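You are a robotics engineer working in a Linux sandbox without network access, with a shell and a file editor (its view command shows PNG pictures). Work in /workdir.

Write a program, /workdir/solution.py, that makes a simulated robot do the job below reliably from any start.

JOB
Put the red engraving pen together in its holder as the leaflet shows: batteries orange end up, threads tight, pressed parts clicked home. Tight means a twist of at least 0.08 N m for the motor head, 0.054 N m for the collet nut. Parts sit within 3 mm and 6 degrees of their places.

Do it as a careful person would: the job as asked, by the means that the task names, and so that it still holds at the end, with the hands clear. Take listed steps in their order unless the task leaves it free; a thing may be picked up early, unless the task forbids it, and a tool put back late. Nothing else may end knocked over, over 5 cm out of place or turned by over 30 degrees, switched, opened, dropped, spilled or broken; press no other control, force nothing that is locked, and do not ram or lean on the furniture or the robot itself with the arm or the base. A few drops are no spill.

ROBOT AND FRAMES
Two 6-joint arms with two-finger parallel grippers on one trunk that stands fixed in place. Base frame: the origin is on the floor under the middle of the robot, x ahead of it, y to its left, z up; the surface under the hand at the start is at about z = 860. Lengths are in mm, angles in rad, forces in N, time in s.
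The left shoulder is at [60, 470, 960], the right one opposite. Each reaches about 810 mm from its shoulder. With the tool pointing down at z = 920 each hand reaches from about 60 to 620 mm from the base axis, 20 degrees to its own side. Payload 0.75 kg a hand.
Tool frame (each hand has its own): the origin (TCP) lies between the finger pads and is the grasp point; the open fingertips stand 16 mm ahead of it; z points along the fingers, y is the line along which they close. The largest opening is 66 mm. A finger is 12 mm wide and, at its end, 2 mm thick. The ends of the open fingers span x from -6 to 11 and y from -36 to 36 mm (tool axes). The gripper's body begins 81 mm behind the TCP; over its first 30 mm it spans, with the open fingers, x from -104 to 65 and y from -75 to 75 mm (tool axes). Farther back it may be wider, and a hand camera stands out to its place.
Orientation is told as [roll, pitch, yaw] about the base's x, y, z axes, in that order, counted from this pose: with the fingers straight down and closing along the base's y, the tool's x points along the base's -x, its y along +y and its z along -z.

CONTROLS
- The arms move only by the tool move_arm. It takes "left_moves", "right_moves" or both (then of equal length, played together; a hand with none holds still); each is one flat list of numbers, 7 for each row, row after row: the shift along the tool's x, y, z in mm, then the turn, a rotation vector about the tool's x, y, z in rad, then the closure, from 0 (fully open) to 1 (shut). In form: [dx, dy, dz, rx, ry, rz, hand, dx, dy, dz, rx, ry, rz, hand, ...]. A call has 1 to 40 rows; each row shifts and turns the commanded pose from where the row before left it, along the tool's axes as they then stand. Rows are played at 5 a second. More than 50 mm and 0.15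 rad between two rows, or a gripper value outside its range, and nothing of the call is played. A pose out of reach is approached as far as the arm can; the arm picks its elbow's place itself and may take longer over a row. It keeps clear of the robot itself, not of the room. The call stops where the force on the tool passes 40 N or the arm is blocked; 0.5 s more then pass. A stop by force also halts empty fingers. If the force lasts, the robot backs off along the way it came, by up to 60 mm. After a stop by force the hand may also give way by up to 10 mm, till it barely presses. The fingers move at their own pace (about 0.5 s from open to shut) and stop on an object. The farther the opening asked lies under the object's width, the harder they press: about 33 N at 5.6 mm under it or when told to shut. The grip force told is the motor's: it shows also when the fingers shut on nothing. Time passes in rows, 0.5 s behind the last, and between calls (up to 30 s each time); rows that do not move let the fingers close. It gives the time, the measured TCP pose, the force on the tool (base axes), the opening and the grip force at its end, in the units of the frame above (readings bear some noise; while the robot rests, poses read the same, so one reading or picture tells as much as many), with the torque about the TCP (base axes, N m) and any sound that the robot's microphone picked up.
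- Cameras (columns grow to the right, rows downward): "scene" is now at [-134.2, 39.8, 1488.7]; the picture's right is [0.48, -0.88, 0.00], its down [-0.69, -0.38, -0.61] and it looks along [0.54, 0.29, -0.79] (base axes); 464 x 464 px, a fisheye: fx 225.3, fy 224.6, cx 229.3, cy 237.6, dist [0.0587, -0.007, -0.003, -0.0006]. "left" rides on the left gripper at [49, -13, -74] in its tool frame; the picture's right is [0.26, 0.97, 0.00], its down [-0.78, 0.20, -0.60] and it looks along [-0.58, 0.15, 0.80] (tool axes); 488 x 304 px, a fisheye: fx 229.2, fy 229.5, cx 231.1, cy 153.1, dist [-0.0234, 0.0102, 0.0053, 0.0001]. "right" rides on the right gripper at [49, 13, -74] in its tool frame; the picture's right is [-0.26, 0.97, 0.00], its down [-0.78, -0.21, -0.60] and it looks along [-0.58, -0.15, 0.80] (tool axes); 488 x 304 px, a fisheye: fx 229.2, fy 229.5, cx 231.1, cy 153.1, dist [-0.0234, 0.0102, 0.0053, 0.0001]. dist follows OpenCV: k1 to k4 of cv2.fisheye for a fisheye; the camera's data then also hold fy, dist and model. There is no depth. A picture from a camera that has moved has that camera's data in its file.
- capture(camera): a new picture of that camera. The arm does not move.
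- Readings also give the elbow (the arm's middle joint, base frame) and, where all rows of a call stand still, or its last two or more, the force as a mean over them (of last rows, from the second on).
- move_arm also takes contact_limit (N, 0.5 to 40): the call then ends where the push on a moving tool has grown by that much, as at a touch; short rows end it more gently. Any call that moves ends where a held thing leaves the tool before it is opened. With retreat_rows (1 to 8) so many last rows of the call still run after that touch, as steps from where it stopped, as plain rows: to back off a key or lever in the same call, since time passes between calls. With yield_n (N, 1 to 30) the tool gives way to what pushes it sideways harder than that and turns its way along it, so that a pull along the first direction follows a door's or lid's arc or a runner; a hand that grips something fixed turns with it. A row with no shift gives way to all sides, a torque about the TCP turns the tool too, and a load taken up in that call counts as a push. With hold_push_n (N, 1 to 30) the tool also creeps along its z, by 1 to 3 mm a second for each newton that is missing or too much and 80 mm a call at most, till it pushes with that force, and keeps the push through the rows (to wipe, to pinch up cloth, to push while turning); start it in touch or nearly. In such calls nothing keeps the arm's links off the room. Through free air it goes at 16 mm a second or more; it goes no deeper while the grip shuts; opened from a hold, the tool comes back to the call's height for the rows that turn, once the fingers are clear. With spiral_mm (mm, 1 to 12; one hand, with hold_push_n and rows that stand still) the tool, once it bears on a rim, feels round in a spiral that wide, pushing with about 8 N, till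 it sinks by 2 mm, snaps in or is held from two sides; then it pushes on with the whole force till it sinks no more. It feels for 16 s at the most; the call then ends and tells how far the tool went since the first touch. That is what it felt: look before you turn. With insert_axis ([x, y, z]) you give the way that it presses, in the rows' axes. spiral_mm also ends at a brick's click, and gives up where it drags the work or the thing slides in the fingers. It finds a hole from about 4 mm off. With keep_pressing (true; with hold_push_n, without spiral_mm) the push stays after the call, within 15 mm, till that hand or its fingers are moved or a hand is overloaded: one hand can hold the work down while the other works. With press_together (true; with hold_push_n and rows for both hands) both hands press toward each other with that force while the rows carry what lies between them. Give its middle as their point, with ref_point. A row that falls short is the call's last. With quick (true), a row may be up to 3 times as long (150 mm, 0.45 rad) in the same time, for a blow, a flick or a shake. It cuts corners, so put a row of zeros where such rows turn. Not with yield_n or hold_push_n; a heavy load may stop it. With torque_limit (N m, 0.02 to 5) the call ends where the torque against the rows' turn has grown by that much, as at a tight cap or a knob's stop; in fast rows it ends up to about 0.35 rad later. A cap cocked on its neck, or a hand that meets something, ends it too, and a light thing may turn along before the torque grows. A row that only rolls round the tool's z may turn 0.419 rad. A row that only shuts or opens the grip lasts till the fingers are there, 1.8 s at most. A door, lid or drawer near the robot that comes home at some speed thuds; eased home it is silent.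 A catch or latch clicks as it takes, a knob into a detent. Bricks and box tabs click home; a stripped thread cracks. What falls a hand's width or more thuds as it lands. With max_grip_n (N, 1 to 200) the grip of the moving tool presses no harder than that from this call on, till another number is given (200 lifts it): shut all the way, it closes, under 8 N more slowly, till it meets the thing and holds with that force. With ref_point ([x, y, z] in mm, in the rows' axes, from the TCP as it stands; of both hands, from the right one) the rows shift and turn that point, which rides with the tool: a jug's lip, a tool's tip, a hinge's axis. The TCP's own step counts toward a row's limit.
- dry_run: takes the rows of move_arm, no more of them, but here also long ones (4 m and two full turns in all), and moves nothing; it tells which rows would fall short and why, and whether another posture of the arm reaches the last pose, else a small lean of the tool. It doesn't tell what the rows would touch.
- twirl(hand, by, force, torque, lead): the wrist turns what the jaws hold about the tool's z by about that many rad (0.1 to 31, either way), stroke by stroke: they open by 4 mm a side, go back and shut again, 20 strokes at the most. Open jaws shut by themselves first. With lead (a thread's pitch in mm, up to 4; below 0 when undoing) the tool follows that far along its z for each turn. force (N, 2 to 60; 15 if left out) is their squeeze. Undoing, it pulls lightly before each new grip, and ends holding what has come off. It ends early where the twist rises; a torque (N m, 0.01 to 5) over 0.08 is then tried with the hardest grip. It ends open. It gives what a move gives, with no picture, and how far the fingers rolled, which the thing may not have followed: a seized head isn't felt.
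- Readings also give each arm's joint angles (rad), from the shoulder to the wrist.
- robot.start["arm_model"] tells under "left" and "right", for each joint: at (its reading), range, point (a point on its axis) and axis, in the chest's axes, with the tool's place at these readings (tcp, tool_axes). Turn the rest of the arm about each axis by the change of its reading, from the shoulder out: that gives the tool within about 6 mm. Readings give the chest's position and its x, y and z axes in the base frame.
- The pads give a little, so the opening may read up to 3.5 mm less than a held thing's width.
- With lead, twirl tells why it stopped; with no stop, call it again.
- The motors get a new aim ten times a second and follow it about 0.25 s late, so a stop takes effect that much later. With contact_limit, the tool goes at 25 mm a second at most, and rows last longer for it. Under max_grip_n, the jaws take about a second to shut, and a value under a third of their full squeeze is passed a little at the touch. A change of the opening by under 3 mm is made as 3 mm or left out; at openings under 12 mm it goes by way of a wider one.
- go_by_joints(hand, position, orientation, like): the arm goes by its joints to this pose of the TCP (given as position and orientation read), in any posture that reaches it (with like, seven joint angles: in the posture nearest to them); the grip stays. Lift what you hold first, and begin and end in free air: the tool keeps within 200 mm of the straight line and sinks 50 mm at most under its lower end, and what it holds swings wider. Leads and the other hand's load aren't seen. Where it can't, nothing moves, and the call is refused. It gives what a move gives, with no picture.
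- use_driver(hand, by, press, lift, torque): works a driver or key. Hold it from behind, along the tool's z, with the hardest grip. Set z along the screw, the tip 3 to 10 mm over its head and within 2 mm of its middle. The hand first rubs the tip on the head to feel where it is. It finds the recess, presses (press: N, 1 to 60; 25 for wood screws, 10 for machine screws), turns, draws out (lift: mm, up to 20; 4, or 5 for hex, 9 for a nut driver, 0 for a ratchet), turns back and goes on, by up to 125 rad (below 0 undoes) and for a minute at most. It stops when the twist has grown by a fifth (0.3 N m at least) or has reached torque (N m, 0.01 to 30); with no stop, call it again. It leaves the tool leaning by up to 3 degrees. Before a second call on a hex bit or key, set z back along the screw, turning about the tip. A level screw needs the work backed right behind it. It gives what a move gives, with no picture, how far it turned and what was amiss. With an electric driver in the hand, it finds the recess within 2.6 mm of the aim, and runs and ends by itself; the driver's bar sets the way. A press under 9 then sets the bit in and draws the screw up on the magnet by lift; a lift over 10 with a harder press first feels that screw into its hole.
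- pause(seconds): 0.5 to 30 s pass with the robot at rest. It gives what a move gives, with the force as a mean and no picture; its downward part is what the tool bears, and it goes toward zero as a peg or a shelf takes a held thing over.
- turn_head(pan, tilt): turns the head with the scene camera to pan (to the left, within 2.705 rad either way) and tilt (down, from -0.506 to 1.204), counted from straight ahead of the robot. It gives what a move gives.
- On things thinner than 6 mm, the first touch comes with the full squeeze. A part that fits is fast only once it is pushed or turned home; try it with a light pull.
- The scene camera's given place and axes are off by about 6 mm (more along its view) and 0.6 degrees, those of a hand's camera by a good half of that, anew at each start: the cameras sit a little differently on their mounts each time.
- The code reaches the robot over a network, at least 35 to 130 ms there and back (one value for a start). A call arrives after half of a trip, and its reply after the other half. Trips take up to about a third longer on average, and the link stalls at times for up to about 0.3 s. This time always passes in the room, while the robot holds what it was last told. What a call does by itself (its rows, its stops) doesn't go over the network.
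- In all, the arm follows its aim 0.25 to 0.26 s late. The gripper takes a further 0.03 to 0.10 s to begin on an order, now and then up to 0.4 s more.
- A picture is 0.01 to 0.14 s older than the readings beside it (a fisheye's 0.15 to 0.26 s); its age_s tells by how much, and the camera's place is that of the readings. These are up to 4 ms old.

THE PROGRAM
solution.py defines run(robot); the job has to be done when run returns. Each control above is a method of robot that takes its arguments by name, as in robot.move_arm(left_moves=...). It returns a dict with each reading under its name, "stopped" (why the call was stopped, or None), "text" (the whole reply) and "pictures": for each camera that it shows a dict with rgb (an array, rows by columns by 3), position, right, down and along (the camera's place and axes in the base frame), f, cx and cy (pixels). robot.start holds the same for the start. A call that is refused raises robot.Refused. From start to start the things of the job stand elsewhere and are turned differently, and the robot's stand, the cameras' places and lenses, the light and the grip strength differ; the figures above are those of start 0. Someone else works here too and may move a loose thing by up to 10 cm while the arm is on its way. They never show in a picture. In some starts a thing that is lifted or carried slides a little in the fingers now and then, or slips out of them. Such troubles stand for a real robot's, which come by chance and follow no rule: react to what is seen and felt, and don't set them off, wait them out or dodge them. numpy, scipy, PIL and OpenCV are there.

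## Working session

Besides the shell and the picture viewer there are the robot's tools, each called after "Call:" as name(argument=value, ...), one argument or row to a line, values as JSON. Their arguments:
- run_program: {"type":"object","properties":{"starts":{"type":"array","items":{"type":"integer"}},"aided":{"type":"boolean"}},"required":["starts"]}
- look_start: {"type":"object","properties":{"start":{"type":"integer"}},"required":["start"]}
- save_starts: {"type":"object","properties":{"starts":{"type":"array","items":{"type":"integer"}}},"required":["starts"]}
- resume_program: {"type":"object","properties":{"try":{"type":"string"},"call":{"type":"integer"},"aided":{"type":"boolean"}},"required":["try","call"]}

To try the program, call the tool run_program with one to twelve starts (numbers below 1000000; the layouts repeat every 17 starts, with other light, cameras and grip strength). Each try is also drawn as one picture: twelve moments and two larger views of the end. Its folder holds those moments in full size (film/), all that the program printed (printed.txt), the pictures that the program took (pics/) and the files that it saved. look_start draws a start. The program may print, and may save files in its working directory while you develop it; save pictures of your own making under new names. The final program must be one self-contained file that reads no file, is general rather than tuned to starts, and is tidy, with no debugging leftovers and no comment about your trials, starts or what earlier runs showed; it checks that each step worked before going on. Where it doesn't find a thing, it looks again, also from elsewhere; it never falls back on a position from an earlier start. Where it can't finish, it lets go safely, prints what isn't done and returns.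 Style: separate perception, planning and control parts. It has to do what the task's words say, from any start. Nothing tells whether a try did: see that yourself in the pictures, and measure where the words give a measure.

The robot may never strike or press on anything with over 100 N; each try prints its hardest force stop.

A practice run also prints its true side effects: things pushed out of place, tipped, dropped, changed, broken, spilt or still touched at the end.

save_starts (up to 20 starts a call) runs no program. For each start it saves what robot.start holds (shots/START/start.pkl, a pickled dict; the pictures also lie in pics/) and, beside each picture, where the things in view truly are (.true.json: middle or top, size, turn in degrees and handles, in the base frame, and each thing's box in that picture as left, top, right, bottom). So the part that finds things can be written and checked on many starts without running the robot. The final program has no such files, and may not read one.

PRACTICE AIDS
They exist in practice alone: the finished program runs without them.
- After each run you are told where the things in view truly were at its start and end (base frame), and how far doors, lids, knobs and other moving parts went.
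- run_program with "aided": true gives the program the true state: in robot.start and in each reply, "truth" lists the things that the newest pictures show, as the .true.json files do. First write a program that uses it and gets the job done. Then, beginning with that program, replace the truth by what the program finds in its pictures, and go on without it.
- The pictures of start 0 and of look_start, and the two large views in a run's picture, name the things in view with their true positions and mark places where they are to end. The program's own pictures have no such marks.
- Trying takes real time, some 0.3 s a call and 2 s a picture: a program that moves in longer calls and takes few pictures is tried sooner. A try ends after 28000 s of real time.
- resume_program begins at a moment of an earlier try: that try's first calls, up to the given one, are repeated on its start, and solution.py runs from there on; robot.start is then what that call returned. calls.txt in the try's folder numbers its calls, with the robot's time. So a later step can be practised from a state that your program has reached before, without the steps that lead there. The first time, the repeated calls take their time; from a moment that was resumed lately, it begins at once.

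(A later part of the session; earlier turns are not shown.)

```bash
cd /workdir && cat dev/a_geom.py dev/b_model.py
```

```text
"""Puts the red engraving pen together in its holder.

Perception fits edge models of the parts to the camera pictures and learns from them how far the arms'
readings are off.  Planning chooses hands, grips and paths that are in reach and clear.  Control moves
the soft arms in closed loop.  The job at the end strings the leaflet's steps together and checks each.
Lengths are in mm, angles in rad, and poses are 4 x 4 matrices in the base frame unless said otherwise.
"""
import contextlib
import copy
import itertools
from typing import NamedTuple

import cv2
import numpy as np
from scipy.spatial import ConvexHull
from scipy.spatial.transform import Rotation

# ======================================================================================================
# Geometry
# ======================================================================================================

DEG = np.pi / 180
UP = np.array([0., 0., 1.])
FINGERS_DOWN = np.diag([-1., 1., -1.])


class Trouble(Exception):
    """A step did not work out."""


class BadGrip(Trouble):
    """The part cannot be put on as it is held."""


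class Lost(Trouble):
    """A thing is not to be found."""


def norm(v):
    return np.linalg.norm(v, axis=-1)


def unit(v):
    return v / (norm(v)[..., None] + 1e-12)


def wrap(angle):
    return (angle + np.pi) % (2 * np.pi) - np.pi


def rot(vector):
    return cv2.Rodrigues(np.asarray(vector, float))[0]


def rot_x(a):
    return rot([a, 0, 0])


def rot_y(a):
    return rot([0, a, 0])


def rot_z(a):
    return rot([0, 0, a])


def rotvec(R):
    return Rotation.from_matrix(R).as_rotvec()


def swing(a, b):
    """The shortest rotation vector that takes direction a to direction b."""
    axis = np.cross(a, b)
    return unit(axis) * np.arctan2(norm(axis), a @ b)


def pose(p=(0, 0, 0), R=np.eye(3)):
    T = np.eye(4)
    T[:3, :3], T[:3, 3] = R, p
    return T


def inverse(T):
    return np.linalg.inv(T)


def apply(T, points):
    return np.asarray(points, float) @ T[:3, :3].T + T[:3, 3]


def shifted(T, by):
    return pose(T[:3, 3] + by, T[:3, :3])


def nudged(T, twist, about=None):
    """T shifted by twist[:3] and turned by twist[3:] about its own origin or the given point."""
    centre = T[:3, 3] if about is None else about
    R = rot(twist[3:])
    return pose(centre + R @ (T[:3, 3] - centre) + twist[:3], R @ T[:3, :3])


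def twist_between(A, B):
    return np.r_[B[:3, 3] - A[:3, 3], rotvec(B[:3, :3] @ A[:3, :3].T)]


def lever(offset):
    """Turns a twist about one point into the same twist about a point that lies this far from it."""
    M = np.eye(6)
    M[:3, 3:] = np.cross(offset, np.eye(3))
    return M


def both(R):
    """Applies a rotation to both halves of a twist."""
    return np.kron(np.eye(2), R)


def leaning(azimuth, tilt):
    """Tool axes with the fingers leaning from straight down toward the azimuth, the camera below them."""
    return rot_z(azimuth) @ rot_y(-tilt) @ FINGERS_DOWN


def heading(v):
    return np.arctan2(v[1], v[0])


class Linkage:
    """Kinematics of one arm.  Joints: waist, shoulder, elbow, forearm roll, wrist pitch, tool turn."""
    UPPER, CRANK, FORE, HAND = 305.85, 0.196, 300., 199.7
    FLANGE = np.array([[0., 0., 1.], [0., 1., 0.], [-1., 0., 0.]])
    LOW = np.array([-3.05, -1.81, 0.04, -3.05, -1.83, -3.05])
    HIGH = np.array([3.05, 1.22, 3.10, 3.05, 2.19, 3.05])

    def __init__(self, side, shoulder):
        self.shoulder = shoulder
        self.mirror = 1 if side == 'right' else -1
        self.signs = np.array([self.mirror, 1, 1, self.mirror, 1, self.mirror])

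    def from_reading(self, angles):
        return np.delete(angles, 2) * self.signs

    def to_reading(self, q):
        return np.insert(q * self.signs, 2, 0.)

    def chain(self, q):
        """The tool's pose, and a point on each joint's axis with that axis."""
        waist = rot_z(q[0])
        elbow = self.shoulder + waist @ rot_y(q[1] + self.CRANK)[:, 2] * self.UPPER
        fore = waist @ rot_y(q[1] + q[2] - np.pi / 2)
        wrist = elbow + fore[:, 0] * self.FORE
        rolled = fore @ rot_x(q[3])
        R = rolled @ rot_y(q[4]) @ rot_x(q[5]) @ self.FLANGE
        points = np.array([self.shoulder, self.shoulder, elbow, wrist, wrist, wrist])
        axes = np.array([UP, waist[:, 1], waist[:, 1], fore[:, 0], rolled[:, 1], R[:, 2]])
        return pose(wrist + R[:, 2] * self.HAND, R), points, axes

    def forward(self, q):
        return self.chain(q)[0]

    def jacobian(self, q):
        T, points, axes = self.chain(q)
        return np.vstack([np.cross(axes, T[:3, 3] - points).T, axes.T])

    def slack(self, T):
        """How much farther the arm could stretch at this pose."""
        return self.UPPER + self.FORE - norm(T[:3, 3] - T[:3, 2] * self.HAND - self.shoulder)

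    def solve(self, T, near=np.zeros(6)):
        """The joint angles for a pose, with the wrist as near to the given angles as can be, or None."""
        w = T[:3, 3] - T[:3, 2] * self.HAND - self.shoulder
        d = norm(w)
        if not 100 < d < self.UPPER + self.FORE:
            return None
        upper = np.arccos((self.UPPER ** 2 + d * d - self.FORE ** 2) / (2 * self.UPPER * d))
        fore = np.arccos((self.FORE ** 2 + d * d - self.UPPER ** 2) / (2 * self.FORE * d))
        slope = np.arccos(w[2] / d)
        arm = [heading(w), slope - upper - self.CRANK, upper + fore + self.CRANK]
        M = (rot_z(arm[0]) @ rot_y(slope + fore - np.pi / 2)).T @ T[:3, :3] @ self.FLANGE.T
        pitch = np.arccos(np.clip(M[0, 0], -1, 1))
        options = [np.array(arm + [np.arctan2(s * M[1, 0], -s * M[2, 0]), s * pitch,
                                   np.arctan2(s * M[0, 1], s * M[0, 2])]) for s in (1, -1)]
        options = [q for q in options if (q > self.LOW).all() and (q < self.HIGH).all()]
        return min(options, key=lambda q: abs(q[3] - near[3]), default=None)


# ======================================================================================================
# Models of the things
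# ======================================================================================================

def stations(length, spacing):
    """Evenly spread fractions of a line, as a column."""
    n = max(2, int(round(length / spacing)))
    return ((np.arange(n) + .5) / n)[:, None]


class Hull:
    """A convex solid that hides things and is in the way.  `lines` pair the corners whose edges show."""

    def __init__(self, corners, lines=()):
        self.corners, self.lines = np.array(corners, float), lines
        self.planes = np.unique(ConvexHull(self.corners).equations.round(6), axis=0)

    def edges(self, eye):
        lines = [(self.corners[i], self.corners[j] - self.corners[i]) for i, j in self.lines]
        return [(start + line * stations(norm(line), 15), unit(line) + 0 * stations(norm(line), 15), 1.)
                for start, line in lines]

    def hides(self, points, eye, grow):
        height = points @ self.planes[:, :3].T + self.planes[:, 3] - grow
        rate = (eye - points) @ self.planes[:, :3].T + 1e-9
        crossing = -height / rate
        return (np.where(rate < 0, crossing, 0).max(1).clip(0) < np.where(rate > 0, crossing, 1).min(1).clip(None, 1))

    def distance(self, points):
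        return (points @ self.planes[:, :3].T + self.planes[:, 3]).max(1)

    def surface(self, spacing):
        """Points over the solid's skin, for clearance checks."""
        hull = ConvexHull(self.corners)
        points = [self.corners]
        for a, b, c in self.corners[hull.simplices]:
            n = int(max(norm(a - b), norm(b - c), norm(c - a)) / spacing) + 1
            points.append([a + (b - a) * i / n + (c - a) * j / n for i in range(n + 1) for j in range(n + 1 - i)])
        points = np.vstack(points)
        return points[np.sort(np.unique(np.round(points / spacing * 1.5), axis=0, return_index=True)[1])]


class Box(Hull):
    """A box whose edges may be rounded; a rounded edge shows only where it bounds the outline."""

    def __init__(self, low, high, fillet=0., spacing=5., trust=1., foot=1.):
        super().__init__(list(itertools.product(*zip(low, high))))
        self.low, self.high = np.array(low, float), np.array(high, float)
        self.fillet, self.spacing, self.trust, self.foot = fillet, spacing, trust, foot

    def edges(self, eye):
        found = []
        for a, i, j in itertools.product(range(3) if self.trust else (), (-1, 1), (-1, 1)):
            b, c = (a + 1) % 3, (a + 2) % 3
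            start, along = self.low.copy(), np.eye(3)[a]
            start[b] = self.high[b] if i > 0 else self.low[b]
            start[c] = self.high[c] if j > 0 else self.low[c]
            trust = self.trust * (self.foot if a != 2 and start[2] == self.low[2] else 1)
            view = eye - start
            faces = int(view[b] * i > 0) + int(view[c] * j > 0)
            if not trust or faces == 0 or (faces == 2 and self.fillet):
                continue
            out = unit(np.array([-view[c], view[b]]))
            start[[b, c]] += self.fillet * (out * np.sign(out @ [i, j]) - [i, j])
            length = self.high[a] - self.low[a] - 2 * self.fillet
            points = start + along * (self.fillet + length * stations(length, self.spacing))
            found.append((points, np.tile(along, (len(points), 1)), trust))
        return found

    def hides(self, points, eye, grow):
        return super().hides(points, eye, grow - 0.45 * self.fillet * (grow < 0))

    def distance(self, points):
        beyond = np.maximum(self.low - points, points - self.high)
        return norm(beyond.clip(0)) + beyond.max(1).clip(None, 0)


class Round:
    """A turned solid about an upright axis: bands (z0, r0, z1, r1), and rims (z, r) that show as circles."""

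    def __init__(self, bands, rims, at=(0, 0, 0), spacing=2.5, trust=1., clear=False):
        self.bands, self.rims, self.at = bands, rims, np.array(at, float)
        self.spacing, self.trust, self.clear = spacing, trust, clear

    def edges(self, eye):
        eye = eye - self.at
        found = []
        for z0, r0, z1, r1 in self.bands:
            grazing = (r0 + (r1 - r0) / (z1 - z0) * (eye[2] - z0)) / (norm(eye[:2]) + 1e-9)
            for a in heading(eye) + np.arccos(grazing) * np.array([-1, 1]) if abs(grazing) < 1 else ():
                start = np.array([r0 * np.cos(a), r0 * np.sin(a), z0])
                line = np.array([r1 * np.cos(a), r1 * np.sin(a), z1]) - start
                points = self.at + start + line * stations(norm(line), self.spacing)
                found.append((points, np.tile(unit(line), (len(points), 1)), self.trust))
        for z, r in self.rims:
            a = heading(eye) + 2 * np.pi * stations(2 * np.pi * max(r, 3), self.spacing)[:, 0]
            points = self.at + np.c_[r * np.cos(a), r * np.sin(a), z + 0 * a]
            found.append((points, np.c_[-np.sin(a), np.cos(a), 0 * a], self.trust * .5))
        return found

    def hides(self, points, eye, grow):
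        sight, points = eye - points + 1e-9, points - self.at
        hidden = np.zeros(len(points), bool)
        for z0, r0, z1, r1 in () if self.clear else self.bands:
            ends = (np.array([[z0 - grow], [z1 + grow]]) - points[:, 2]) / sight[:, 2]
            first, last = ends.min(0).clip(0), ends.max(0).clip(None, 1)
            taper = (r1 - r0) / (z1 - z0)
            radius, widening = r0 + grow + taper * (points[:, 2] - z0), taper * sight[:, 2]
            a = (sight[:, :2] ** 2).sum(1) - widening ** 2
            b = (points[:, :2] * sight[:, :2]).sum(1) - radius * widening
            c = (points[:, :2] ** 2).sum(1) - radius ** 2
            t = np.array([first, last, np.clip(-b / a.clip(1e-9), first, last)])
            hidden |= (last > first) & (((a * t + 2 * b) * t + c).min(0) < 0)
        return hidden

    def distance(self, points):
        points = points - self.at
        radius, z = norm(points[:, :2]), points[:, 2]
        beyond = np.array([[radius - max(r0, r1), np.maximum(z0 - z, z - z1)] for z0, r0, z1, r1 in self.bands])
        return (np.linalg.norm(beyond.clip(0), axis=1) + beyond.max(1).clip(None, 0)).min(0)

    def surface(self, spacing):
        a = np.arange(8) * np.pi / 4
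        return self.at + np.vstack([np.c_[r * np.cos(a), r * np.sin(a), z + 0 * a] for z0, r0, z1, r1 in self.bands
                                    for z, r in np.linspace([z0, r0], [z1, r1], int((z1 - z0) / spacing) + 2)])


class Squashed:
    """A round solid that is pressed to an oval along a level direction."""

    def __init__(self, shape, azimuth, share):
        self.shape, self.scale = shape, rot_z(azimuth) @ np.diag([share, 1, 1]) @ rot_z(-azimuth)
        self.back = np.linalg.inv(self.scale)

    def edges(self, eye):
        return [(points @ self.scale, unit(tangents @ self.scale), trust)
                for points, tangents, trust in self.shape.edges(eye @ self.back)]

    def hides(self, points, eye, grow):
        return self.shape.hides(points @ self.back, eye @ self.back, grow)

    def distance(self, points):
        return self.shape.distance(points @ self.back)


class Body:
    """A rigid thing.  `place` is its pose in the frame of what carries it: a hand, a body or nothing."""
    plainness = 1.

    def __init__(self, name, shapes, place=np.eye(4), carrier=None):
        self.name, self.shapes, self.place, self.carrier = name, shapes, place, carrier

    @property
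    def pose(self):
        return self.place if self.carrier is None else self.carrier.pose @ self.place

    def put(self, T, carrier):
        self.place = T if carrier is None else inverse(carrier.pose) @ T
        self.carrier = carrier

    def rides_on(self, other):
        return self is other or self.carrier is other or (isinstance(self.carrier, Body) and self.carrier.rides_on(other))

    def point(self, height):
        return apply(self.pose, UP * height)

    def distance(self, points):
        local = apply(inverse(self.pose), points)
        return np.min([shape.distance(local) for shape in self.shapes], 0)


TABLE_Z = 860.
BOARD_TOP = 9.

# The board's frame lies on the table under its middle; each part's frame lies in the middle of its foot.
BOARD = [Box((-89, -177.2, 0), (89, 177.2, BOARD_TOP), spacing=12, trust=.3),
         Box((-26.5, 72, BOARD_TOP), (69, 171.5, 22.7), spacing=8, trust=.5, foot=.5),
         Round([(0, 7.95, 16, 7.95)], [(0, 7.95), (16, 7.95)], at=(-39.9, -91.7, BOARD_TOP), spacing=4),
         Round([(0, 8.8, 7.8, 8.8)], [(0, 8.8), (7.8, 8.8)], at=(45, -152.7, BOARD_TOP), spacing=5, trust=.5),
         Round([(0, 6.6, 7.8, 6.6)], [(0, 6.6), (7.8, 6.6)], at=(-40, -152.5, BOARD_TOP), spacing=5, trust=.5)]
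HOLDER = [Box((-44.5, -44.5, 0), (44.5, 44.5, 12), fillet=2, foot=.3),
          Box((-18.85, -18.85, 12), (18.85, 18.85, 41.9), spacing=4, foot=.5),
          Box((-11.35, -11.35, 41.85), (11.35, 11.35, 41.9), spacing=4, foot=0)]
HOLDER_AT = (20, 0, BOARD_TOP)
LEAFLET = [Hull([(x, y, z) for x, z in ((-97, 0), (38, 265), (97, 0)) for y in (-210, 210)],
                [(0, 1), (0, 2), (1, 3), (2, 3), (1, 5)])]
BACKDROP = [Box((250, -900, 0), (600, 600, 450), trust=0)]


# Shades are the log of a colour over the board's: its green, then its red and its blue less the green.
WOOD, YELLOW, BLACK, GLASS = (0, 0, 0), (.13, .02, -.67), (-1.25, -.04, .15), (.1, -.14, .2)
RED, ORANGE, GREEN = (-1.05, .78, .08), (-.73, .54, -.28), (-1.1, -.2, -.2)
STEEL, BRASS = (-.36, 0, .07), (-.62, .17, -.7)


class Part(Body):
    """A part of the pen: its model, its shades at some heights, and its place on the board if it has one."""
    CELL = [Round([(0, 5.05, 42.8, 5.05)], [(0, 5.05), (30.8, 5.05), (42.8, 5.05)])], {20: GREEN, 8: GREEN, 37: ORANGE}
    KINDS = {
        'barrel': ([Box((-10.8, -10.8, 0), (10.8, 10.8, 86), fillet=2.5, spacing=3),
                    Round([(86, 8.05, 95.8, 8.05)], [(95.8, 8.05), (95.8, 6.3)], spacing=2)],
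                   {48: RED, 5: RED}, (48.15, 93.8, 9)),
        'first battery': (*CELL, (48.3, 148.8, 9)),
        'second battery': (*CELL, (-6.6, 148.8, 9)),
        'motor head': ([Round([(0, 11.4, 16, 11.4), (16, 9.45, 43, 9.45), (43, 3.5, 66, 3.5)],
                              [(0, 11.4), (16, 9.45), (43, 9.1), (66, 3.5)], spacing=2)],
                       {32: STEEL, 8: BLACK, 55: BRASS}, (45, -91.9, 9)),
        'sleeve': ([Round([(0, 12.9, 28, 12.9)], [(0, 12.7), (0, 9.8), (28, 12.7), (28, 9.8)])], {14: BLACK}, None),
        'nose ring': ([Round([(0, 12.7, 5, 12.7), (5, 12.7, 9, 10.45)], [(0, 12.7), (9, 10.45), (9, 3.65)], spacing=2)],
                      {3: RED}, (-59.7, 55, 9)),
        'burr': ([Round([(0, 1.17, 38, 1.17)], [(0, 1.17), (18.5, 1.17), (21.5, 1.17)], spacing=1.5)],
                 {25: STEEL}, (-39.9, -91.7, 14)),
        'collet nut': ([Round([(0, 6.9, 12, 6.9), (12, 6.9, 15.5, 5)], [(0, 6.9), (15.5, 5)], spacing=1.5)],
                       {7: BRASS}, (-63.5, 112, 9)),
        'cap': ([Round([(0, 10, 44, 10), (44, 10, 46.3, 8)], [(0, 10), (46.3, 8)], clear=True),
                 Round([(0, 8, 43.6, 8)], [(0, 8), (43.6, 8)], clear=True)], {23: GLASS, 10: GLASS, 36: GLASS}, None),
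    }

    def __init__(self, name):
        self.whole, self.shades, self.home = self.KINDS[name]
        super().__init__(name, self.whole)
        self.skin = np.vstack([shape.surface(8) for shape in self.whole])
        self.radius, _, self.length = self.skin.max(0)
        self.shade, self.square = next(iter(self.shades.values())), isinstance(self.whole[0], Box)
        self.turns = np.arange(0, 360, 90 if self.square else 10) * DEG
        self.clear = self.shade is GLASS
        self.plainness = .45 if self.clear else .6 if self.radius < 2 else 1.

    @property
    def middle(self):
        return self.point(self.length / 2)

    @property
    def top(self):
        return apply(self.pose, self.skin)[:, 2].max()

    def reversed(self, T):
        """The pose in which the part's ends have changed places."""
        return T @ pose(UP * self.length, rot_x(np.pi))

    def symmetries(self):
        """The frames, in its own, in which the part is just the same."""
        frames = [pose(R=rot_z(turn)) for turn in self.turns]
        return frames + [self.reversed(frame) for frame in frames if self.name == 'sleeve']

    def squash(self, direction, width):
        """Notes that the part is pressed to that width along the direction."""
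        self.shapes = [Squashed(self.whole[0], heading(direction @ self.pose[:3, :3]), min(1., width / 2 / self.radius))]

    def stances(self, placed=False):
        """For standing and for lying: the height of the part's middle, and its poses with that above the origin.

        These are the poses that look different, or with `placed` those in which a hand may set it down.
        """
        turns = range(0, 360, 30) if placed else range(0, 90, 15 if self.square else 90)
        standing = [pose(R=rot_z(a * DEG)) for a in turns]
        lying = [pose(UP * self.radius, rot_z(a * DEG) @ rot_y(np.pi / 2)) @ pose(-UP * self.length / 2)
                 for a in range(0, 360, 30 if placed else 12)]
        return ([(self.length / 2, standing)] * bool(self.length < 10 * self.radius)
                + [(self.radius, lying)] * bool(placed or self.length > 1.5 * self.radius))


class Gripper:
    """The shape of a hand in its tool frame."""
    TIP = np.array([3.8, 0, 15.4])
    FINGER = Hull([(-.7, 0, 15.4), (8.3, 0, 15.4), (-.7, 2.6, 15.4), (8.9, 2.6, 15.4), (-26, 7, -52), (19, 6.5, -48),
                   (20, 26, -39), (-22, 26, -39)])
    KNUCKLE = Box((-29, 7, -72), (29, 32, -42), trust=0)
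    # Edges of one finger that its own camera sees: start, end, number of samples, least contrast.
    OUTLINE = [((-.71, .05, 15.37), (8.25, .1, 15.44), 4, 8), ((-.71, .05, 15.37), (-20.13, 5.43, -38.35), 14, 8),
               ((9.33, 3.13, 13.55), (19.22, 23.86, -35.07), 14, 8), ((2.62, 2.08, -1.93), (-14.41, 6.6, -50.12), 10, 1.5),
               ((2.62, 2.08, -1.93), (9.74, 5.56, -37.92), 10, 1.5)]

    def __init__(self, mount):
        x, y, z = mount[:3, 3]
        self.frame = [Box((-32, -76, -103), (24, 76, -70), trust=0), Box((-107, -25, -137), (-30, 25, -85), trust=0),
                      Box((-38, -32, -225), (32, 32, -100), trust=0)]
        self.camera = Box((20, y - 13, z - 22), (x + 19, y + 13, z + 8), trust=0)
        self.frame_skin = np.vstack([box.surface(22) for box in self.frame] + [self.camera.surface(14)])
        self.finger_skin = np.vstack([self.FINGER.surface(6), self.KNUCKLE.surface(16)])

    @staticmethod
    def jaws(width):
        """Frames of the two fingers; the second is mirrored."""
        return [pose((0, side * width / 2, 0), np.diag([1., side, 1.])) for side in (1, -1)]

    def solids(self, T, width, camera=True):
        """The hand's solids with their poses."""
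        return ([(shape, T @ jaw) for jaw in self.jaws(width) for shape in (self.FINGER, self.KNUCKLE)]
                + [(shape, T) for shape in self.frame + [self.camera] * camera])

    def fingers_skin(self, width):
        return np.vstack([apply(jaw, self.finger_skin) for jaw in self.jaws(width)])
```

```bash
cd /workdir && cat dev/c_see.py
```

```text
# ======================================================================================================
# Perception
# ======================================================================================================

def camera_pose(data):
    axes = np.array([data['right'], data['down'], data['along']]).T
    return pose(data['position'], Rotation.from_matrix(axes).as_matrix())


def spread(shift, turn):
    """Covariance of a twist from standard deviations in mm and degrees."""
    return np.diag(np.r_[np.ones(3) * shift, np.ones(3) * turn * DEG] ** 2)


def spread_about(frame, shift, turn):
    """The same for a twist along the axes of a frame and about its origin, as seen by what the frame lies in."""
    M = lever(-frame[:3, 3]) @ both(frame[:3, :3])
    return M @ spread(shift, turn) @ M.T


class Picture:
    """A fisheye picture.  The camera sits at `mount` on `base`, which is known within `doubt`.

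    `arm` is the arm that bears the camera, and `blockers` are the other hand's solids with their poses.
    """
    RIM = 246

    def __init__(self, data, base, mount, doubt, arm=None, blockers=()):
        self.focal, self.centre = np.array([data['f'], data['fy']]), np.array([data['cx'], data['cy']])
        self.dist = np.array(data['dist'])
        self.rgb = np.asarray(data['rgb'])
        self.image = cv2.GaussianBlur(self.rgb.astype('f4'), (0, 0), .7)
        self.base, self.mount, self.doubt, self.arm = base, mount, doubt, arm
        self.width, self.blockers = arm.width if arm else None, blockers
        self.tensors, self.wood = {}, None

    @property
    def camera(self):
        return self.base @ self.mount

    @property
    def eye(self):
        return self.camera[:3, 3]

    def stretch(self, angle):
        return 1 + np.polyval(np.r_[self.dist[::-1], 0], angle * angle)

    def project(self, points):
        p = apply(inverse(self.camera), points)
        off_axis = norm(p[..., :2]) + 1e-9
        angle = np.arctan2(off_axis, p[..., 2]).clip(0, 1.6)
        return self.centre + self.focal * p[..., :2] * (angle * self.stretch(angle) / off_axis)[..., None]

    def ray(self, pixels):
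        p = (pixels - self.centre) / self.focal
        angle = radius = norm(p)
        for _ in range(8):
            angle = radius / self.stretch(angle)
        return np.concatenate([unit(p) * np.sin(angle)[..., None], np.cos(angle)[..., None]], -1) @ self.camera[:3, :3].T

    def inside(self, pixels):
        return ((pixels > 3).all(-1) & (pixels < np.array(self.rgb.shape[1::-1]) - 4).all(-1)
                & (norm(pixels - self.centre) < self.RIM))

    def sees(self, points, bodies, hands=True):
        """Which points are in the picture, and hidden neither by the bodies nor by the hands."""
        solids = [(shape, body.pose, -.3) for body in bodies for shape in body.shapes]
        if hands and self.arm:
            solids += [(shape, T, .6) for shape, T in self.arm.gripper.solids(self.base, self.width, False)]
            solids += [(shape, T, 1.5) for shape, T in self.blockers]
        seen = self.inside(self.project(points))
        for shape, T, grow in solids:
            back = inverse(T)
            seen[seen] = ~shape.hides(apply(back, points[seen]), apply(back, self.eye), grow)
        return seen

    def trace(self, points, tangents):
        """Pixels of points on edges, the edges' normals there, and which of them are of use."""
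        pixels = self.project(points)
        along = self.project(points + .1 * tangents) - pixels
        usable = self.inside(pixels) & (norm(along) * norm(points - self.eye) > .025 * self.focal[0])
        return pixels, unit(along)[..., ::-1] * [1, -1], usable

    def sample(self, pixels, image=None):
        image = self.image if image is None else image
        flat = pixels.reshape(-1, 2).astype('f4')
        grid = np.pad(flat, ((0, 1000 - len(flat) % 1000), (0, 0))).reshape(-1, 1000, 2)
        values = cv2.remap(image, grid, None, cv2.INTER_LINEAR, borderMode=cv2.BORDER_REPLICATE)
        return values.reshape(-1, *image.shape[2:])[:len(flat)].reshape(*pixels.shape[:-1], *image.shape[2:])

    def paleness(self, pixels):
        """1 where the picture is white or light grey, -1 where it is coloured, 0 where it is dark."""
        colours = self.sample(pixels)
        low, high = colours.min(-1), colours.max(-1)
        return (high > .5 * np.quantile(self.image, .9)) * ((low > .65 * high) * 1. - (low < .5 * high))

    def has_shade(self, points, shade):
        """Whether the points look more like that shade than like the board or the table."""
        seen, distances = np.log(self.sample(self.project(points)) + 10), []
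        for green, red, blue in (shade, WOOD, YELLOW):
            off = seen - (np.log(self.wood + 10) + green + (red, 0, blue)).clip(None, np.log(255 + 10))
            distances.append(norm((off - off[..., 1:2] * (1, 0, 1)) / (.1, .25, .15)))
        return distances[0] < np.min(distances[1:], 0).clip(None, 3)

    def tensor(self, blur):
        """The direction of the edge at each pixel, near full strength for all but faint edges."""
        if blur not in self.tensors:
            gx, gy = cv2.Sobel(self.image, cv2.CV_32F, 1, 0) / 8, cv2.Sobel(self.image, cv2.CV_32F, 0, 1) / 8
            tensor = np.dstack([(gx * gx).sum(2), (gx * gy).sum(2), (gy * gy).sum(2)])
            tensor /= (np.sqrt(tensor[..., 0] + tensor[..., 2]) + 4)[..., None] ** 2
            self.tensors[blur] = cv2.GaussianBlur(tensor, (0, 0), blur)
        return self.tensors[blur]

    def agreement(self, pixels, normals, blur):
        """Near 1 where the picture has an edge with that normal, near 0 or below elsewhere."""
        a, b = normals[..., 0], normals[..., 1]
        weights = np.stack([a * a - b * b / 2, 3 * a * b, b * b - a * a / 2], -1)
        return (self.sample(pixels, self.tensor(blur)) * weights).sum(-1)

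    def find_edges(self, pixels, normals, reach):
        """How far along each normal the likeliest edge lies, and its contrast."""
        steps = np.arange(-reach - 1.5, reach + 1.6, .5)
        lines = pixels[:, None] + steps[:, None] * normals[:, None]
        sideways = (normals[:, ::-1] * [1, -1])[:, None]
        profile = sum(self.sample(lines + k * sideways) for k in (-1, 0, 1)) / 3
        slope = norm(profile[:, 2:] - profile[:, :-2])
        before, here, after = slope[:, :-2], slope[:, 1:-1], slope[:, 2:]
        merit = ((here >= before) & (here > after)) * np.sqrt(here) * np.exp(-(steps[2:-2] / reach) ** 2)
        best = np.arange(len(pixels)), merit.argmax(1)
        fine = .25 * (before - after)[best] / (before - 2 * here + after)[best].clip(None, -1e-6)
        found = merit[best] > 0
        return np.where(found, steps[2:-2][best[1]] + fine, 0), here[best] * found

    def sensitivity(self, points, pixels, normals):
        """How many pixels each point moves along its normal for a mm along each axis."""
        return np.stack([((self.project(points + 1e-3 * e) - pixels) * normals).sum(1) for e in np.eye(3)], 1) * 1e3


class Calibration:
    """A Kalman filter for how a hand's true pose differs from what its motors tell.

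    The state holds the joints' offsets, the sag of three joints, a twist of the arm's foot about the
    middle of the work, and a small twist of the hand that takes up what is left and wanders as it moves.
    """
    PRIOR = np.r_[[.04] * 6, [.012] * 3, 13, 10, 3, .004, .004, .03, 1.5, 1.5, 1.5, .005, .005, .005]
    WANDER = spread(.9, .25)
    PIVOT = np.array([400., 0., TABLE_Z])

    def __init__(self, linkage):
        self.linkage, self.state, self.last_seen = linkage, np.zeros(len(self.PRIOR)), None
        self.cov = np.diag(self.PRIOR ** 2)

    def loads(self, q):
        T, points, axes = self.linkage.chain(q)
        return np.diag(-np.cross(axes, T[:3, 3] - 100 * T[:3, 2] - points)[:, 2] / 300)[:, [1, 2, 4]]

    def offsets(self, q):
        return self.state[:6] + self.loads(q) @ self.state[6:9]

    def frames(self):
        return nudged(np.eye(4), self.state[9:15], self.PIVOT), nudged(np.eye(4), self.state[15:])

    def true(self, q, read=None):
        """The true pose at motor angles q.  `read` is the pose that the motors tell, if finer than q."""
        foot, hand = self.frames()
        finer = np.eye(4) if read is None else inverse(self.linkage.forward(q)) @ read
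        return foot @ self.linkage.forward(q + self.offsets(q)) @ finer @ hand

    def joints(self, q):
        """Where the joints truly are."""
        return apply(self.frames()[0], self.linkage.chain(q + self.offsets(q))[1])

    def motors(self, T, near=np.zeros(6)):
        """The motor angles that truly give the pose, or None."""
        foot, hand = self.frames()
        q = self.linkage.solve(inverse(foot) @ T @ inverse(hand), near)
        return None if q is None else q - self.offsets(q)

    def jacobian(self, q):
        T, joints = self.true(q), self.linkage.jacobian(q + self.offsets(q))
        return np.hstack([joints, joints @ self.loads(q), lever(T[:3, 3] - self.PIVOT), both(T[:3, :3])])

    def doubt(self, q):
        """The covariance of the true pose, for a picture taken now."""
        moved = 1. if self.last_seen is None else min(1., .05 + 8 * np.abs(q - self.last_seen).max())
        self.cov[15:, 15:] += self.WANDER * moved
        self.last_seen = q
        J = self.jacobian(q)
        return J @ self.cov @ J.T

    def learn(self, q, correction, left):
        """Takes in that a picture moved the pose at q by this twist and left this covariance."""
        J = self.jacobian(q)
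        before = J @ self.cov @ J.T
        gain = self.cov @ J.T @ np.linalg.inv(before)
        self.state = self.state + gain @ correction
        self.cov = self.cov - gain @ (before - left) @ gain.T


class Outline:
    """The edge points of some bodies that a picture should show, with the solid bodies and the hands in the way."""

    def __init__(self, picture, bodies, solids, hands=True):
        eye, rows = picture.eye, []
        for body in bodies:
            T = body.pose
            rows += [(apply(T, points), tangents @ T[:3, :3].T, np.full(len(points), trust), np.full(len(points), body))
                     for shape in body.shapes for points, tangents, trust in shape.edges(apply(inverse(T), eye))]
        points, tangents, trust, owner = (np.concatenate(column) for column in zip(*rows))
        pixels, normals, seen = picture.trace(points, tangents)
        seen &= picture.sees(points, solids, hands)
        crowding = (norm(picture.project(points + 2.5 * tangents) - pixels) / 3).clip(0, 1)
        self.points, self.tangents, self.trust, self.owner, self.pixels, self.normals = (
            column[seen] for column in (points, tangents, trust * crowding, owner, pixels, normals))

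    def thin(self, most):
        every = len(self.points) // most + 1
        vars(self).update({name: column[::every] for name, column in vars(self).items()})

    def matches(self, picture, moves, blur):
        """How well the points lie on the picture's edges after each of these moves."""
        turns = moves[:, :3, :3].transpose(0, 2, 1)
        pixels, normals, usable = picture.trace(self.points @ turns + moves[:, None, :3, 3], self.tangents @ turns)
        return (picture.agreement(pixels, normals, blur) * usable) @ self.trust


def robust_weights(offsets, contrast, reach):
    return (contrast > 2) * (contrast / 10).clip(0, 1) / (1 + (offsets / (.3 * reach)) ** 2) / .6 ** 2


class Eyes:
    """Fits the models of the things to pictures.  `screens` only hide what lies behind them."""
    NEAR, FAR = (3, 2, 1.5, 1.5), (7, 5, 4, 3, 2, 1.5, 1.5)
    DRAWS = np.random.default_rng(0).normal(size=(600, 6)) * np.linspace(0, 2, 600)[:, None]

    def __init__(self, bodies, screens=()):
        self.bodies, self.screens = bodies, screens

    def others(self, *left_out):
        return [body for body in (*self.bodies, *self.screens) if body not in left_out]

    def outline(self, picture, wanted=None):
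        return Outline(picture, wanted or self.bodies, self.others())

    def score(self, pictures, wanted=None):
        """How well the pictures show these bodies, or all, where they are thought to be: from about 0 to 0.7."""
        total, weight = 0., 1.
        for picture in pictures:
            seen = self.outline(picture, wanted)
            offsets, contrast = picture.find_edges(seen.pixels, seen.normals, 2)
            match = picture.agreement(seen.pixels, seen.normals, .5) * np.exp(-offsets ** 2) * (contrast > 2)
            total, weight = total + match @ seen.trust, weight + seen.trust.sum()
        return total / weight

    def fit(self, pictures, loose, reaches=NEAR):
        """Moves the loose cameras and bodies until the models' edges lie on those of the pictures.

        `loose` gives for each picture or body a covariance, a body's in its own frame, and the pose about
        which that holds.  Returns the covariance of each after the fit.
        """
        size = 6 * len(loose)
        for reach in reaches:
            H, b = np.zeros((size, size)), np.zeros(size)
            frames = [mover.base if isinstance(mover, Picture) else mover.pose for mover in loose]
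            for picture in pictures:
                seen = self.outline(picture)
                offsets, contrast = picture.find_edges(seen.pixels, seen.normals, reach)
                pull = picture.sensitivity(seen.points, seen.pixels, seen.normals)
                J = np.hstack([np.hstack([pull, np.cross(seen.points - T[:3, 3], pull)])
                               * (self.carried(seen.owner, mover) - (mover is picture))[:, None]
                               for mover, T in zip(loose, frames)])
                weighted = J.T * seen.trust * robust_weights(offsets, contrast, reach)
                H, b = H + weighted @ J, b + weighted @ offsets
            for k, (T, (mover, (cov, home))) in enumerate(zip(frames, loose.items())):
                if isinstance(mover, Body):
                    home = T @ inverse(mover.place) @ home
                    cov = both(home[:3, :3]) @ cov @ both(home[:3, :3]).T
                block, information = slice(6 * k, 6 * k + 6), np.linalg.inv(cov)
                H[block, block] += information
                b[block] += information @ twist_between(T, home)
            for mover, T, step in zip(loose, frames, np.linalg.solve(H, b).reshape(-1, 6)):
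                if isinstance(mover, Body):
                    mover.place = mover.place @ inverse(T) @ nudged(T, step)
                else:
                    self.move_camera(mover, nudged(T, step))
        cov = np.linalg.inv(H)
        return {mover: cov[6 * k:6 * k + 6, 6 * k:6 * k + 6] for k, mover in enumerate(loose)}

    def refine(self, pictures, body, cov):
        """Searches for the body within the covariance and fits it, with the cameras where they are."""
        loose = {body: (cov, body.place)}
        self.search(pictures, body, cov, 2.)
< truncated lines 293-323 >
...dged(move, np.r_[0, 0, 0, swing(stray, ray)], eye)
                             for move, stray in zip(moves[chosen], strays[chosen])])

        blur, peaks = max(2., span // 20), []
        shifts = level_grid((0, 0, 0), span, span, blur)[:, :2]
        for move in pinned(pixel, slice(0, 450, int(700 / span))):
            pixels, normals, _ = picture.trace(apply(move, seen.points), seen.tangents @ move[:3, :3].T)
            scores = picture.agreement(pixels + shifts[:, None], normals, blur) @ seen.trust
            peaks.append((scores.max(), pixel + shifts[scores.argmax()]))
        starts = []
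        for _, at in sorted(peaks, key=lambda peak: -peak[0])[:1 + int(span // 25)]:
            options = pinned(at, slice(None))
            scores = seen.matches(picture, options, blur) - .1 * (self.DRAWS ** 2).sum(1)
            starts += [inverse(move) @ prior for move in options[np.argsort(-scores)[:1 + int(span > 12)]]]
        results = []
        for start in starts:
            self.move_camera(picture, start)
            cov = self.fit([picture], {picture: (picture.doubt, prior)}, self.FAR)[picture]
            results.append((self.score([picture]), picture.base, cov))
        score, base, cov = max(results, key=lambda result: result[0])
        self.move_camera(picture, base)
        return score, cov

    def search(self, pictures, body, cov, blur=1.2):
        """Moves the body to the pose that suits the pictures best, among poses spread as the covariance says."""
        twists = self.DRAWS @ np.linalg.cholesky(cov).T
        T, riders = body.pose, [other for other in self.bodies if other.rides_on(body)]
        moves = np.array([T @ nudged(np.eye(4), twist) for twist in twists]) @ inverse(T)
        scores = sum(self.outline(picture, riders).matches(picture, moves, blur) for picture in pictures)
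        body.place = body.place @ nudged(np.eye(4), twists[np.argmax(scores - .1 * (self.DRAWS ** 2).sum(1))])

    def follow_slide(self, pictures, part):
        """Moves a held part along its length to where the most of its outline shows."""
        shifts = np.arange(-15, 15.1)
        scores = -.1 * abs(shifts)
        for picture in pictures:
            seen = Outline(picture, [part], [part], hands=False)
            points = seen.points + shifts[:, None, None] * part.pose[:3, 2]
            pixels, normals, usable = picture.trace(points, seen.tangents)
            usable &= picture.sees(points.reshape(-1, 3), self.others(part)).reshape(usable.shape)
            scores += ((picture.agreement(pixels, normals, 1.2) - .25) * usable) @ seen.trust
        part.place = part.place @ pose(UP * shifts[scores.argmax()])

    def scan(self, pictures, wanted, attitudes, spots, cell, blur=1.2):
        """Tries the first of the wanted bodies, which bears the rest, in each attitude at each spot.

        Returns the best score and pose for each cell of spots, the best cell first.
        """
        cells, found = np.unique((spots - spots.min(0, initial=1e4)) // cell, axis=0, return_inverse=True)[1].ravel(), []
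        others = self.others(*wanted)
        for here in (spots[cells == k] for k in set(cells)):
            middle, options = here.mean(0), []
            useful = sorted((picture for picture in pictures if picture.sees(here + 8 * UP, others).mean() > .5),
                            key=lambda picture: norm(picture.eye - middle))[:3]
            shifts = [picture.project(here) - picture.project(middle) for picture in useful]
            for attitude in attitudes if useful else ():
                wanted[0].put(shifted(attitude, middle), None)
                outlines = [Outline(picture, wanted, wanted, hands=False) for picture in useful]
                scores = sum(picture.agreement(seen.pixels + shift[:, None], seen.normals, blur) @ seen.trust
                             for picture, seen, shift in zip(useful, outlines, shifts))
                scores = scores / (sum(seen.trust.sum() for seen in outlines) + 5)
                options.append((scores.max(), shifted(attitude, here[scores.argmax()])))
            found += sorted(options, key=lambda option: -option[0])[:1]
        return sorted(found, key=lambda option: -option[0])


class Finder:
    """Finds a part that stands or lies somewhere on the board or the table."""

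    def __init__(self, eyes, board):
        self.eyes, self.board = eyes, board

    def balance(self, picture):
        """Takes the board's colour in the picture as the measure for shades."""
        points = apply(self.board.pose, level_grid((0, 0, BOARD_TOP + .5), 80, 170, 10))
        seen = picture.sees(points, self.eyes.others())
        picture.wood = np.median(picture.sample(picture.project(points[seen] if seen.any() else points)), 0)

    def grounded(self, spots):
        """The spots, set on whatever flat top lies there."""
        heights = np.full(len(spots), TABLE_Z)
        for body in self.eyes.bodies:
            local = apply(inverse(body.pose), spots)[:, :2]
            for box in body.shapes[:2] if not isinstance(body, Part) else ():
                over = ((local > box.low[:2]) & (local < box.high[:2])).all(1)
                heights[over] = heights[over].clip(body.point(box.high[2])[2])
        return np.c_[spots[:, :2], heights]

    def likeness(self, views, part, middles, axis):
        """How much more the views show the part's shades on it than around it, were its middle at these points."""
        total = count = 0
        for picture, seen in views:
            sight = unit(middles - picture.eye)[:, None]
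            aside, on, around = unit(np.cross(axis, sight)), [], []
            for height, shade in part.shades.items():
                centres = (middles + axis * (height - part.length / 2))[:, None]
                on.append(picture.has_shade(centres + aside * part.radius * [[-.5], [0], [.5]], shade))
                around.append(picture.has_shade(centres + aside * (part.radius + 5) * [[-1], [1]], shade))
            reach = part.length / 2 * norm(np.cross(axis, sight)) + part.radius * abs(sight @ axis) + 6
            around.append(picture.has_shade(middles[:, None] + np.cross(sight, aside) * reach[:, None] * [[-1], [1]], part.shade))
            total = total + seen * (np.hstack(on).mean(1) - 1.5 * np.hstack(around).mean(1))
            count = count + seen
        return total / (count + .7)

    def views(self, pictures, part, middles):
        return [(picture, picture.sees(middles, self.eyes.others(part))) for picture in pictures]

    def candidates(self, pictures, part, spots):
        """The few poses at these spots that suit the part's shades best."""
        others, found = [body for body in self.eyes.bodies if body is not part], []
        for height, attitudes in part.stances():
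            middles = spots + UP * height
            views = self.views(pictures, part, middles)
            votes = sum(seen * (picture.has_shade(middles, part.shade) - .5) for picture, seen in views)
            keep = (votes > 0) & (np.min([body.distance(middles) for body in others], 0) > .4 * min(height, part.radius))
            views = [(picture, seen[keep]) for picture, seen in views]
            scores = np.max([self.likeness(views, part, middles[keep], T[:3, 2]) for T in attitudes[::2]], 0)
            likely = spots[keep][scores > scores.max(initial=.6) - .4]
            found += [(self.merit(pictures, part, T, edges), T) for edges, T in self.eyes.scan(pictures, [part], attitudes, likely, 20)]
        return [T for _, T in sorted(found, key=lambda option: -option[0])[:5]]

    def merit(self, pictures, part, T, edges):
        middle = apply(T, [UP * part.length / 2])
        return (edges + .1) * self.likeness(self.views(pictures, part, middle), part, middle, T[:3, 2])[0]

    @staticmethod
    def doubt(part):
        return spread_about(pose(UP * part.length / 2, part.pose[:3, :3].T), (2, 2, 1.5), (3, 3, 8))

    def find(self, pictures, part, spots):
        """Puts the part where the pictures show it best, among these spots.  Returns how well they do."""
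        results = [(0., part.pose)]
        for start in self.candidates(pictures, part, self.grounded(spots)):
            part.put(start, None)
            views = self.views(pictures, part, part.middle[None])
            useful = sorted((picture for picture, seen in views if seen[0]), key=lambda picture: norm(picture.eye - start[:3, 3]))[:4]
            self.eyes.refine(useful, part, self.doubt(part))
            results.append((self.merit(pictures, part, part.pose, self.eyes.score(useful, [part])), part.pose))
        score, part.place = max(results, key=lambda result: result[0])
        return score

    def find_holder(self, pictures, holder):
        """Puts the holder, with all that it bears, where the pictures show it best."""
        was, load = holder.pose, [body for body in self.eyes.bodies if body.rides_on(holder)]
        attitudes = [pose(R=rot_z(turn * DEG) @ was[:3, :3]) for turn in range(-45, 45, 4)]
        found = self.eyes.scan(pictures, load, attitudes, level_grid(was[:3, 3], 110, 110, 2), 25, 2.)
        holder.put(found[0][1] if found else was, self.board)
        self.eyes.refine(pictures, holder, spread((3, 3, .03), (.03, .03, 3)))

    @staticmethod
    def upright(picture, part):
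        """From -1 to 1: how much the picture favours the way round that a clear part is thought to be.

        More of the ground's colour comes through the far end if that is open than if it is shut.
        """
        sight = unit(part.middle - picture.eye)
        sign = np.sign(sight @ part.pose[:3, 2])
        axis = part.pose[:3, 2] * sign
        end, aside = part.middle + axis * (part.length / 2 - .7), unit(np.cross(axis, sight))
        slant, angles = unit(end - picture.eye) @ axis, np.arange(16) * np.pi / 8
        ring = np.outer(np.cos(angles), aside) + np.outer(np.sin(angles), np.cross(axis, aside))
        disc = np.vstack([ring * 2, ring * 4.5])
        oval, tube, ground = (picture.sample(picture.project(points)) @ [1, 0, -1] for points in (
            end + disc, end + .7 * disc - axis * min(22, 7 + 8 * np.tan(np.arcsin(slant))), end + 2 * axis + 14 * ring[:9]))
        oval, ground = np.median(oval) - np.median(tube), ground - np.median(tube)
        shut = ((.15 - oval / ground.clip(1)) / .1).clip(-1, 1) * (ground > 30)
        return sign * shut.mean() * np.clip((slant - .4) / .2, 0, 1)

    def orient(self, pictures, part):
        """Turns a clear part's model the way round that the pictures show."""
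        if sum(self.upright(picture, part) for picture in pictures) < 0:
            part.place = part.reversed(part.place)
        self.eyes.refine(pictures, part, self.doubt(part) / 4)


def locate_camera_on_hand(picture):
    """The camera's true pose in the tool frame, from the outlines of the open fingers, and the share of them found."""
    rows = [(apply(jaw, start + np.subtract(end, start) * ((np.arange(n) + 1) / (n + 1))[:, None]),
             np.tile(jaw[:3, :3] @ unit(np.subtract(end, start)), (n, 1)), np.full(n, least))
            for jaw in Gripper.jaws(picture.width) for start, end, n, least in Gripper.OUTLINE]
    points, tangents, least = (np.concatenate(column) for column in zip(*rows))
    picture, given = copy.copy(picture), picture.mount
    picture.base = np.eye(4)
    shifts = np.array(list(itertools.product(np.arange(-11, 11.1), np.arange(-7, 7.1), np.arange(-13, 13.1))))
    pixels, normals, usable = picture.trace(points - shifts[:, None], tangents)
    picture.mount = shifted(given, shifts[(picture.agreement(pixels, normals, 1.5) * usable).sum(1).argmax()])
    information = np.linalg.inv(spread(5, .25))
    for reach in Eyes.FAR[2:]:
        pixels, normals, usable = picture.trace(points, tangents)
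        offsets, contrast = picture.find_edges(pixels, normals, reach)
        pull = picture.sensitivity(points, pixels, normals)
        J = -np.hstack([pull, np.cross(points - picture.eye, pull)])
        weighted = J.T * usable * (contrast > least) / (1 + (offsets / (.25 * reach)) ** 2) / .5 ** 2
        step = np.linalg.solve(information + weighted @ J,
                               information @ twist_between(picture.mount, given) + weighted @ offsets)
        picture.mount = nudged(picture.mount, step)
    return picture.mount, ((contrast > least) & (np.abs(offsets) < .7))[usable & (least > 2)].mean()


def level_grid(centre, half_x, half_y, pitch):
    """Spots on a level rectangle."""
    x, y = np.meshgrid(np.arange(-half_x, half_x + .1, pitch), np.arange(-half_y, half_y + .1, pitch))
    return np.c_[x.ravel(), y.ravel(), 0 * x.ravel()] + centre


def settle_on_table(picture, bodies, candidates):
    """Fits the first of the bodies from each candidate pose and leaves it at the best.  Returns the score there."""
    eyes, results = Eyes(bodies), [(0., bodies[0].place)]
    for _, bodies[0].place in candidates[:5]:
        eyes.fit([picture], {bodies[0]: (spread((10, 10, .01), (.01, .01, 5)), bodies[0].place)}, (2, 1.5, 1.5))
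        results.append((eyes.score([picture]), bodies[0].place))
    score, bodies[0].place = max(results, key=lambda result: result[0])
    return score


def find_board(picture, board, holder):
    """Finds the parts board in a picture from the head, by its edges around the dark holder."""
    spots = level_grid((430, 0, TABLE_Z), 230, 350, 4)
    ring = np.array([rot_z(a)[:, 0] for a in np.arange(12) * np.pi / 6])
    inner, outer = (picture.sample(picture.project(spots[:, None] + ring * r + UP * 20)).max(-1) for r in (28, 72))
    spots = spots[np.median(inner, 1) < .6 * np.quantile(outer, .3, axis=1)]
    attitudes = [pose(R=rot_z(yaw * DEG)) @ pose(-holder.place[:3, 3] * [1, 1, 0]) for yaw in range(-180, 180, 5)]
    candidates = Eyes([]).scan([picture], [board, holder], attitudes, spots, 80, 1.)
    return settle_on_table(picture, [board, holder], candidates)


def find_leaflet(picture, leaflet):
    """Finds the leaflet, which faces the robot: a white printed sheet with the coloured table before and beside it."""
    spots = level_grid((430, 0, TABLE_Z), 230, 700, 5)
    foot, top = LEAFLET[0].corners[[0, 2]] * [1, 0, 1]
    sheet = np.vstack([level_grid(point, 0, 180, 60) for point in np.linspace(foot, top, 12)[1::2]])
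    table = np.vstack([level_grid(foot - (15, 0, 0), 0, 180, 60), level_grid(foot + (15, 230, 0), 15, 0, 15)])
    sheet, table = (picture.project(spots[:, None] + points) for points in (sheet, table))
    printed = picture.sample(sheet, picture.tensor(3.))[..., ::2].sum(-1) > .15
    merit = (printed * picture.paleness(sheet).clip(0) + 2 * picture.paleness(sheet).clip(None, 0)).mean(1)
    merit -= .5 * picture.paleness(table).mean(1)
    attitudes = [pose(R=rot_z(yaw * DEG)) for yaw in np.arange(-30, 31, 2.5)]
    candidates = Eyes([]).scan([picture], [leaflet], attitudes, spots[merit >= merit.max() - .25], 30, 1.)
    return settle_on_table(picture, [leaflet], candidates)
```

```bash
cd /workdir && cat dev/x32.py dev/x33.py; tail -8 solution.py; sed -n 288,326p dev/c_see.py
```

```text
def main(robot):
    L={n:(a,k,d) for n,a,k,d in pickle.load(open('/workdir/runs/058_start102/log.pkl','rb'))}
    print(robot.start['right_position']); REC.truth=robot.start.get('truth'); tr('leaflet')
    d=robot.go_by_joints(**L[317][1]); print(d['right_position'],d['clock']); tr('leaflet')
    robot.capture(camera='scene'); tr('leaflet')
def main(robot):
    J=Job(robot); W=J.place; find=Finder.find; seen=[]
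    def find2(F,pics,part,spots): seen.append((part.name,list(pics))); return find(F,pics,part,spots)
    Finder.find=find2
    try: W.survey()
    except Trouble as e: print('LOST',e)
    dump((J,REC.n),'ck_0.pkl'); cap=W.things['cap']; more=[]
    for turn,tilt in ((-70,5),(-10,5),(70,5)): more+=W.glance(W.arms[1],cap.middle,turn,tilt,135)
    dump((J,seen,more,[t for t in REC.truth if 'cap' in t['name']]),'close.pkl'); tr('cap')
    else: [J.place.park(a) for a in J.arms]
def tr(*names):
    if REC.truth: print('   TRUE',*['%s %s y%d t%d z%s;'%(t['name'][:9],t['centre'][:2],t['yaw'],t['tilt'],t['foot_top_z']) for t in REC.truth or [] if any(n in t['name'] for n in names)])
def main(robot):
    L={n:(a,k,d) for n,a,k,d in pickle.load(open('/workdir/runs/058_start102/log.pkl','rb'))}
    print(robot.start['right_position']); REC.truth=robot.start.get('truth'); tr('leaflet')
    d=robot.go_by_joints(**L[317][1]); print(d['right_position'],d['clock']); tr('leaflet')
    robot.capture(camera='scene'); tr('leaflet')

    def refine(self, pictures, body, cov):
        """Searches for the body within the covariance and fits it, with the cameras where they are."""
        loose = {body: (cov, body.place)}
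        self.search(pictures, body, cov, 2.)
        self.fit(pictures, loose, (4, *self.NEAR))

    def carried(self, owners, mover):
        """1 for each edge point that moves with this body, or with the hand of this picture."""
        carrier = mover.arm if isinstance(mover, Picture) else mover
        riders = {body for body in self.bodies if carrier is not None and body.rides_on(carrier)}
        return np.array([owner in riders for owner in owners], float)

    @staticmethod
    def move_camera(picture, base):
        picture.base = base
        if picture.arm and picture.arm.latest is picture:
            picture.arm.pose = base

    def aim_camera(self, picture, widen=1.):
        """Finds the camera's pose within its doubt, from the things that it doesn't carry.  Returns score and covariance."""
        prior, eye = picture.base, picture.eye
        seen = self.outline(picture, [body for body in self.bodies if not body.rides_on(picture.arm)])
        if len(seen.points) < 30:
            return 0., picture.doubt
        seen.thin(160)
        middle = np.average(seen.points, 0, seen.trust)
        moves = np.array([prior @ inverse(nudged(prior, twist))
                          for twist in self.DRAWS @ np.linalg.cholesky(picture.doubt).T * widen])
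        strays, pixel = np.array([apply(move, middle) for move in moves]) - eye, picture.project(middle)
        span = np.clip(2.5 * (picture.project(eye + strays) - pixel).std(0).max(), 6, 80)

        def pinned(at, chosen):
            """The chosen moves of the scene, turned about the eye so that its middle shows at that pixel."""
            ray = picture.ray(at)
            return np.array([nudged(move, np.r_[0, 0, 0, swing(stray, ray)], eye)
                             for move, stray in zip(moves[chosen], strays[chosen])])

        blur, peaks = max(2., span // 20), []
```

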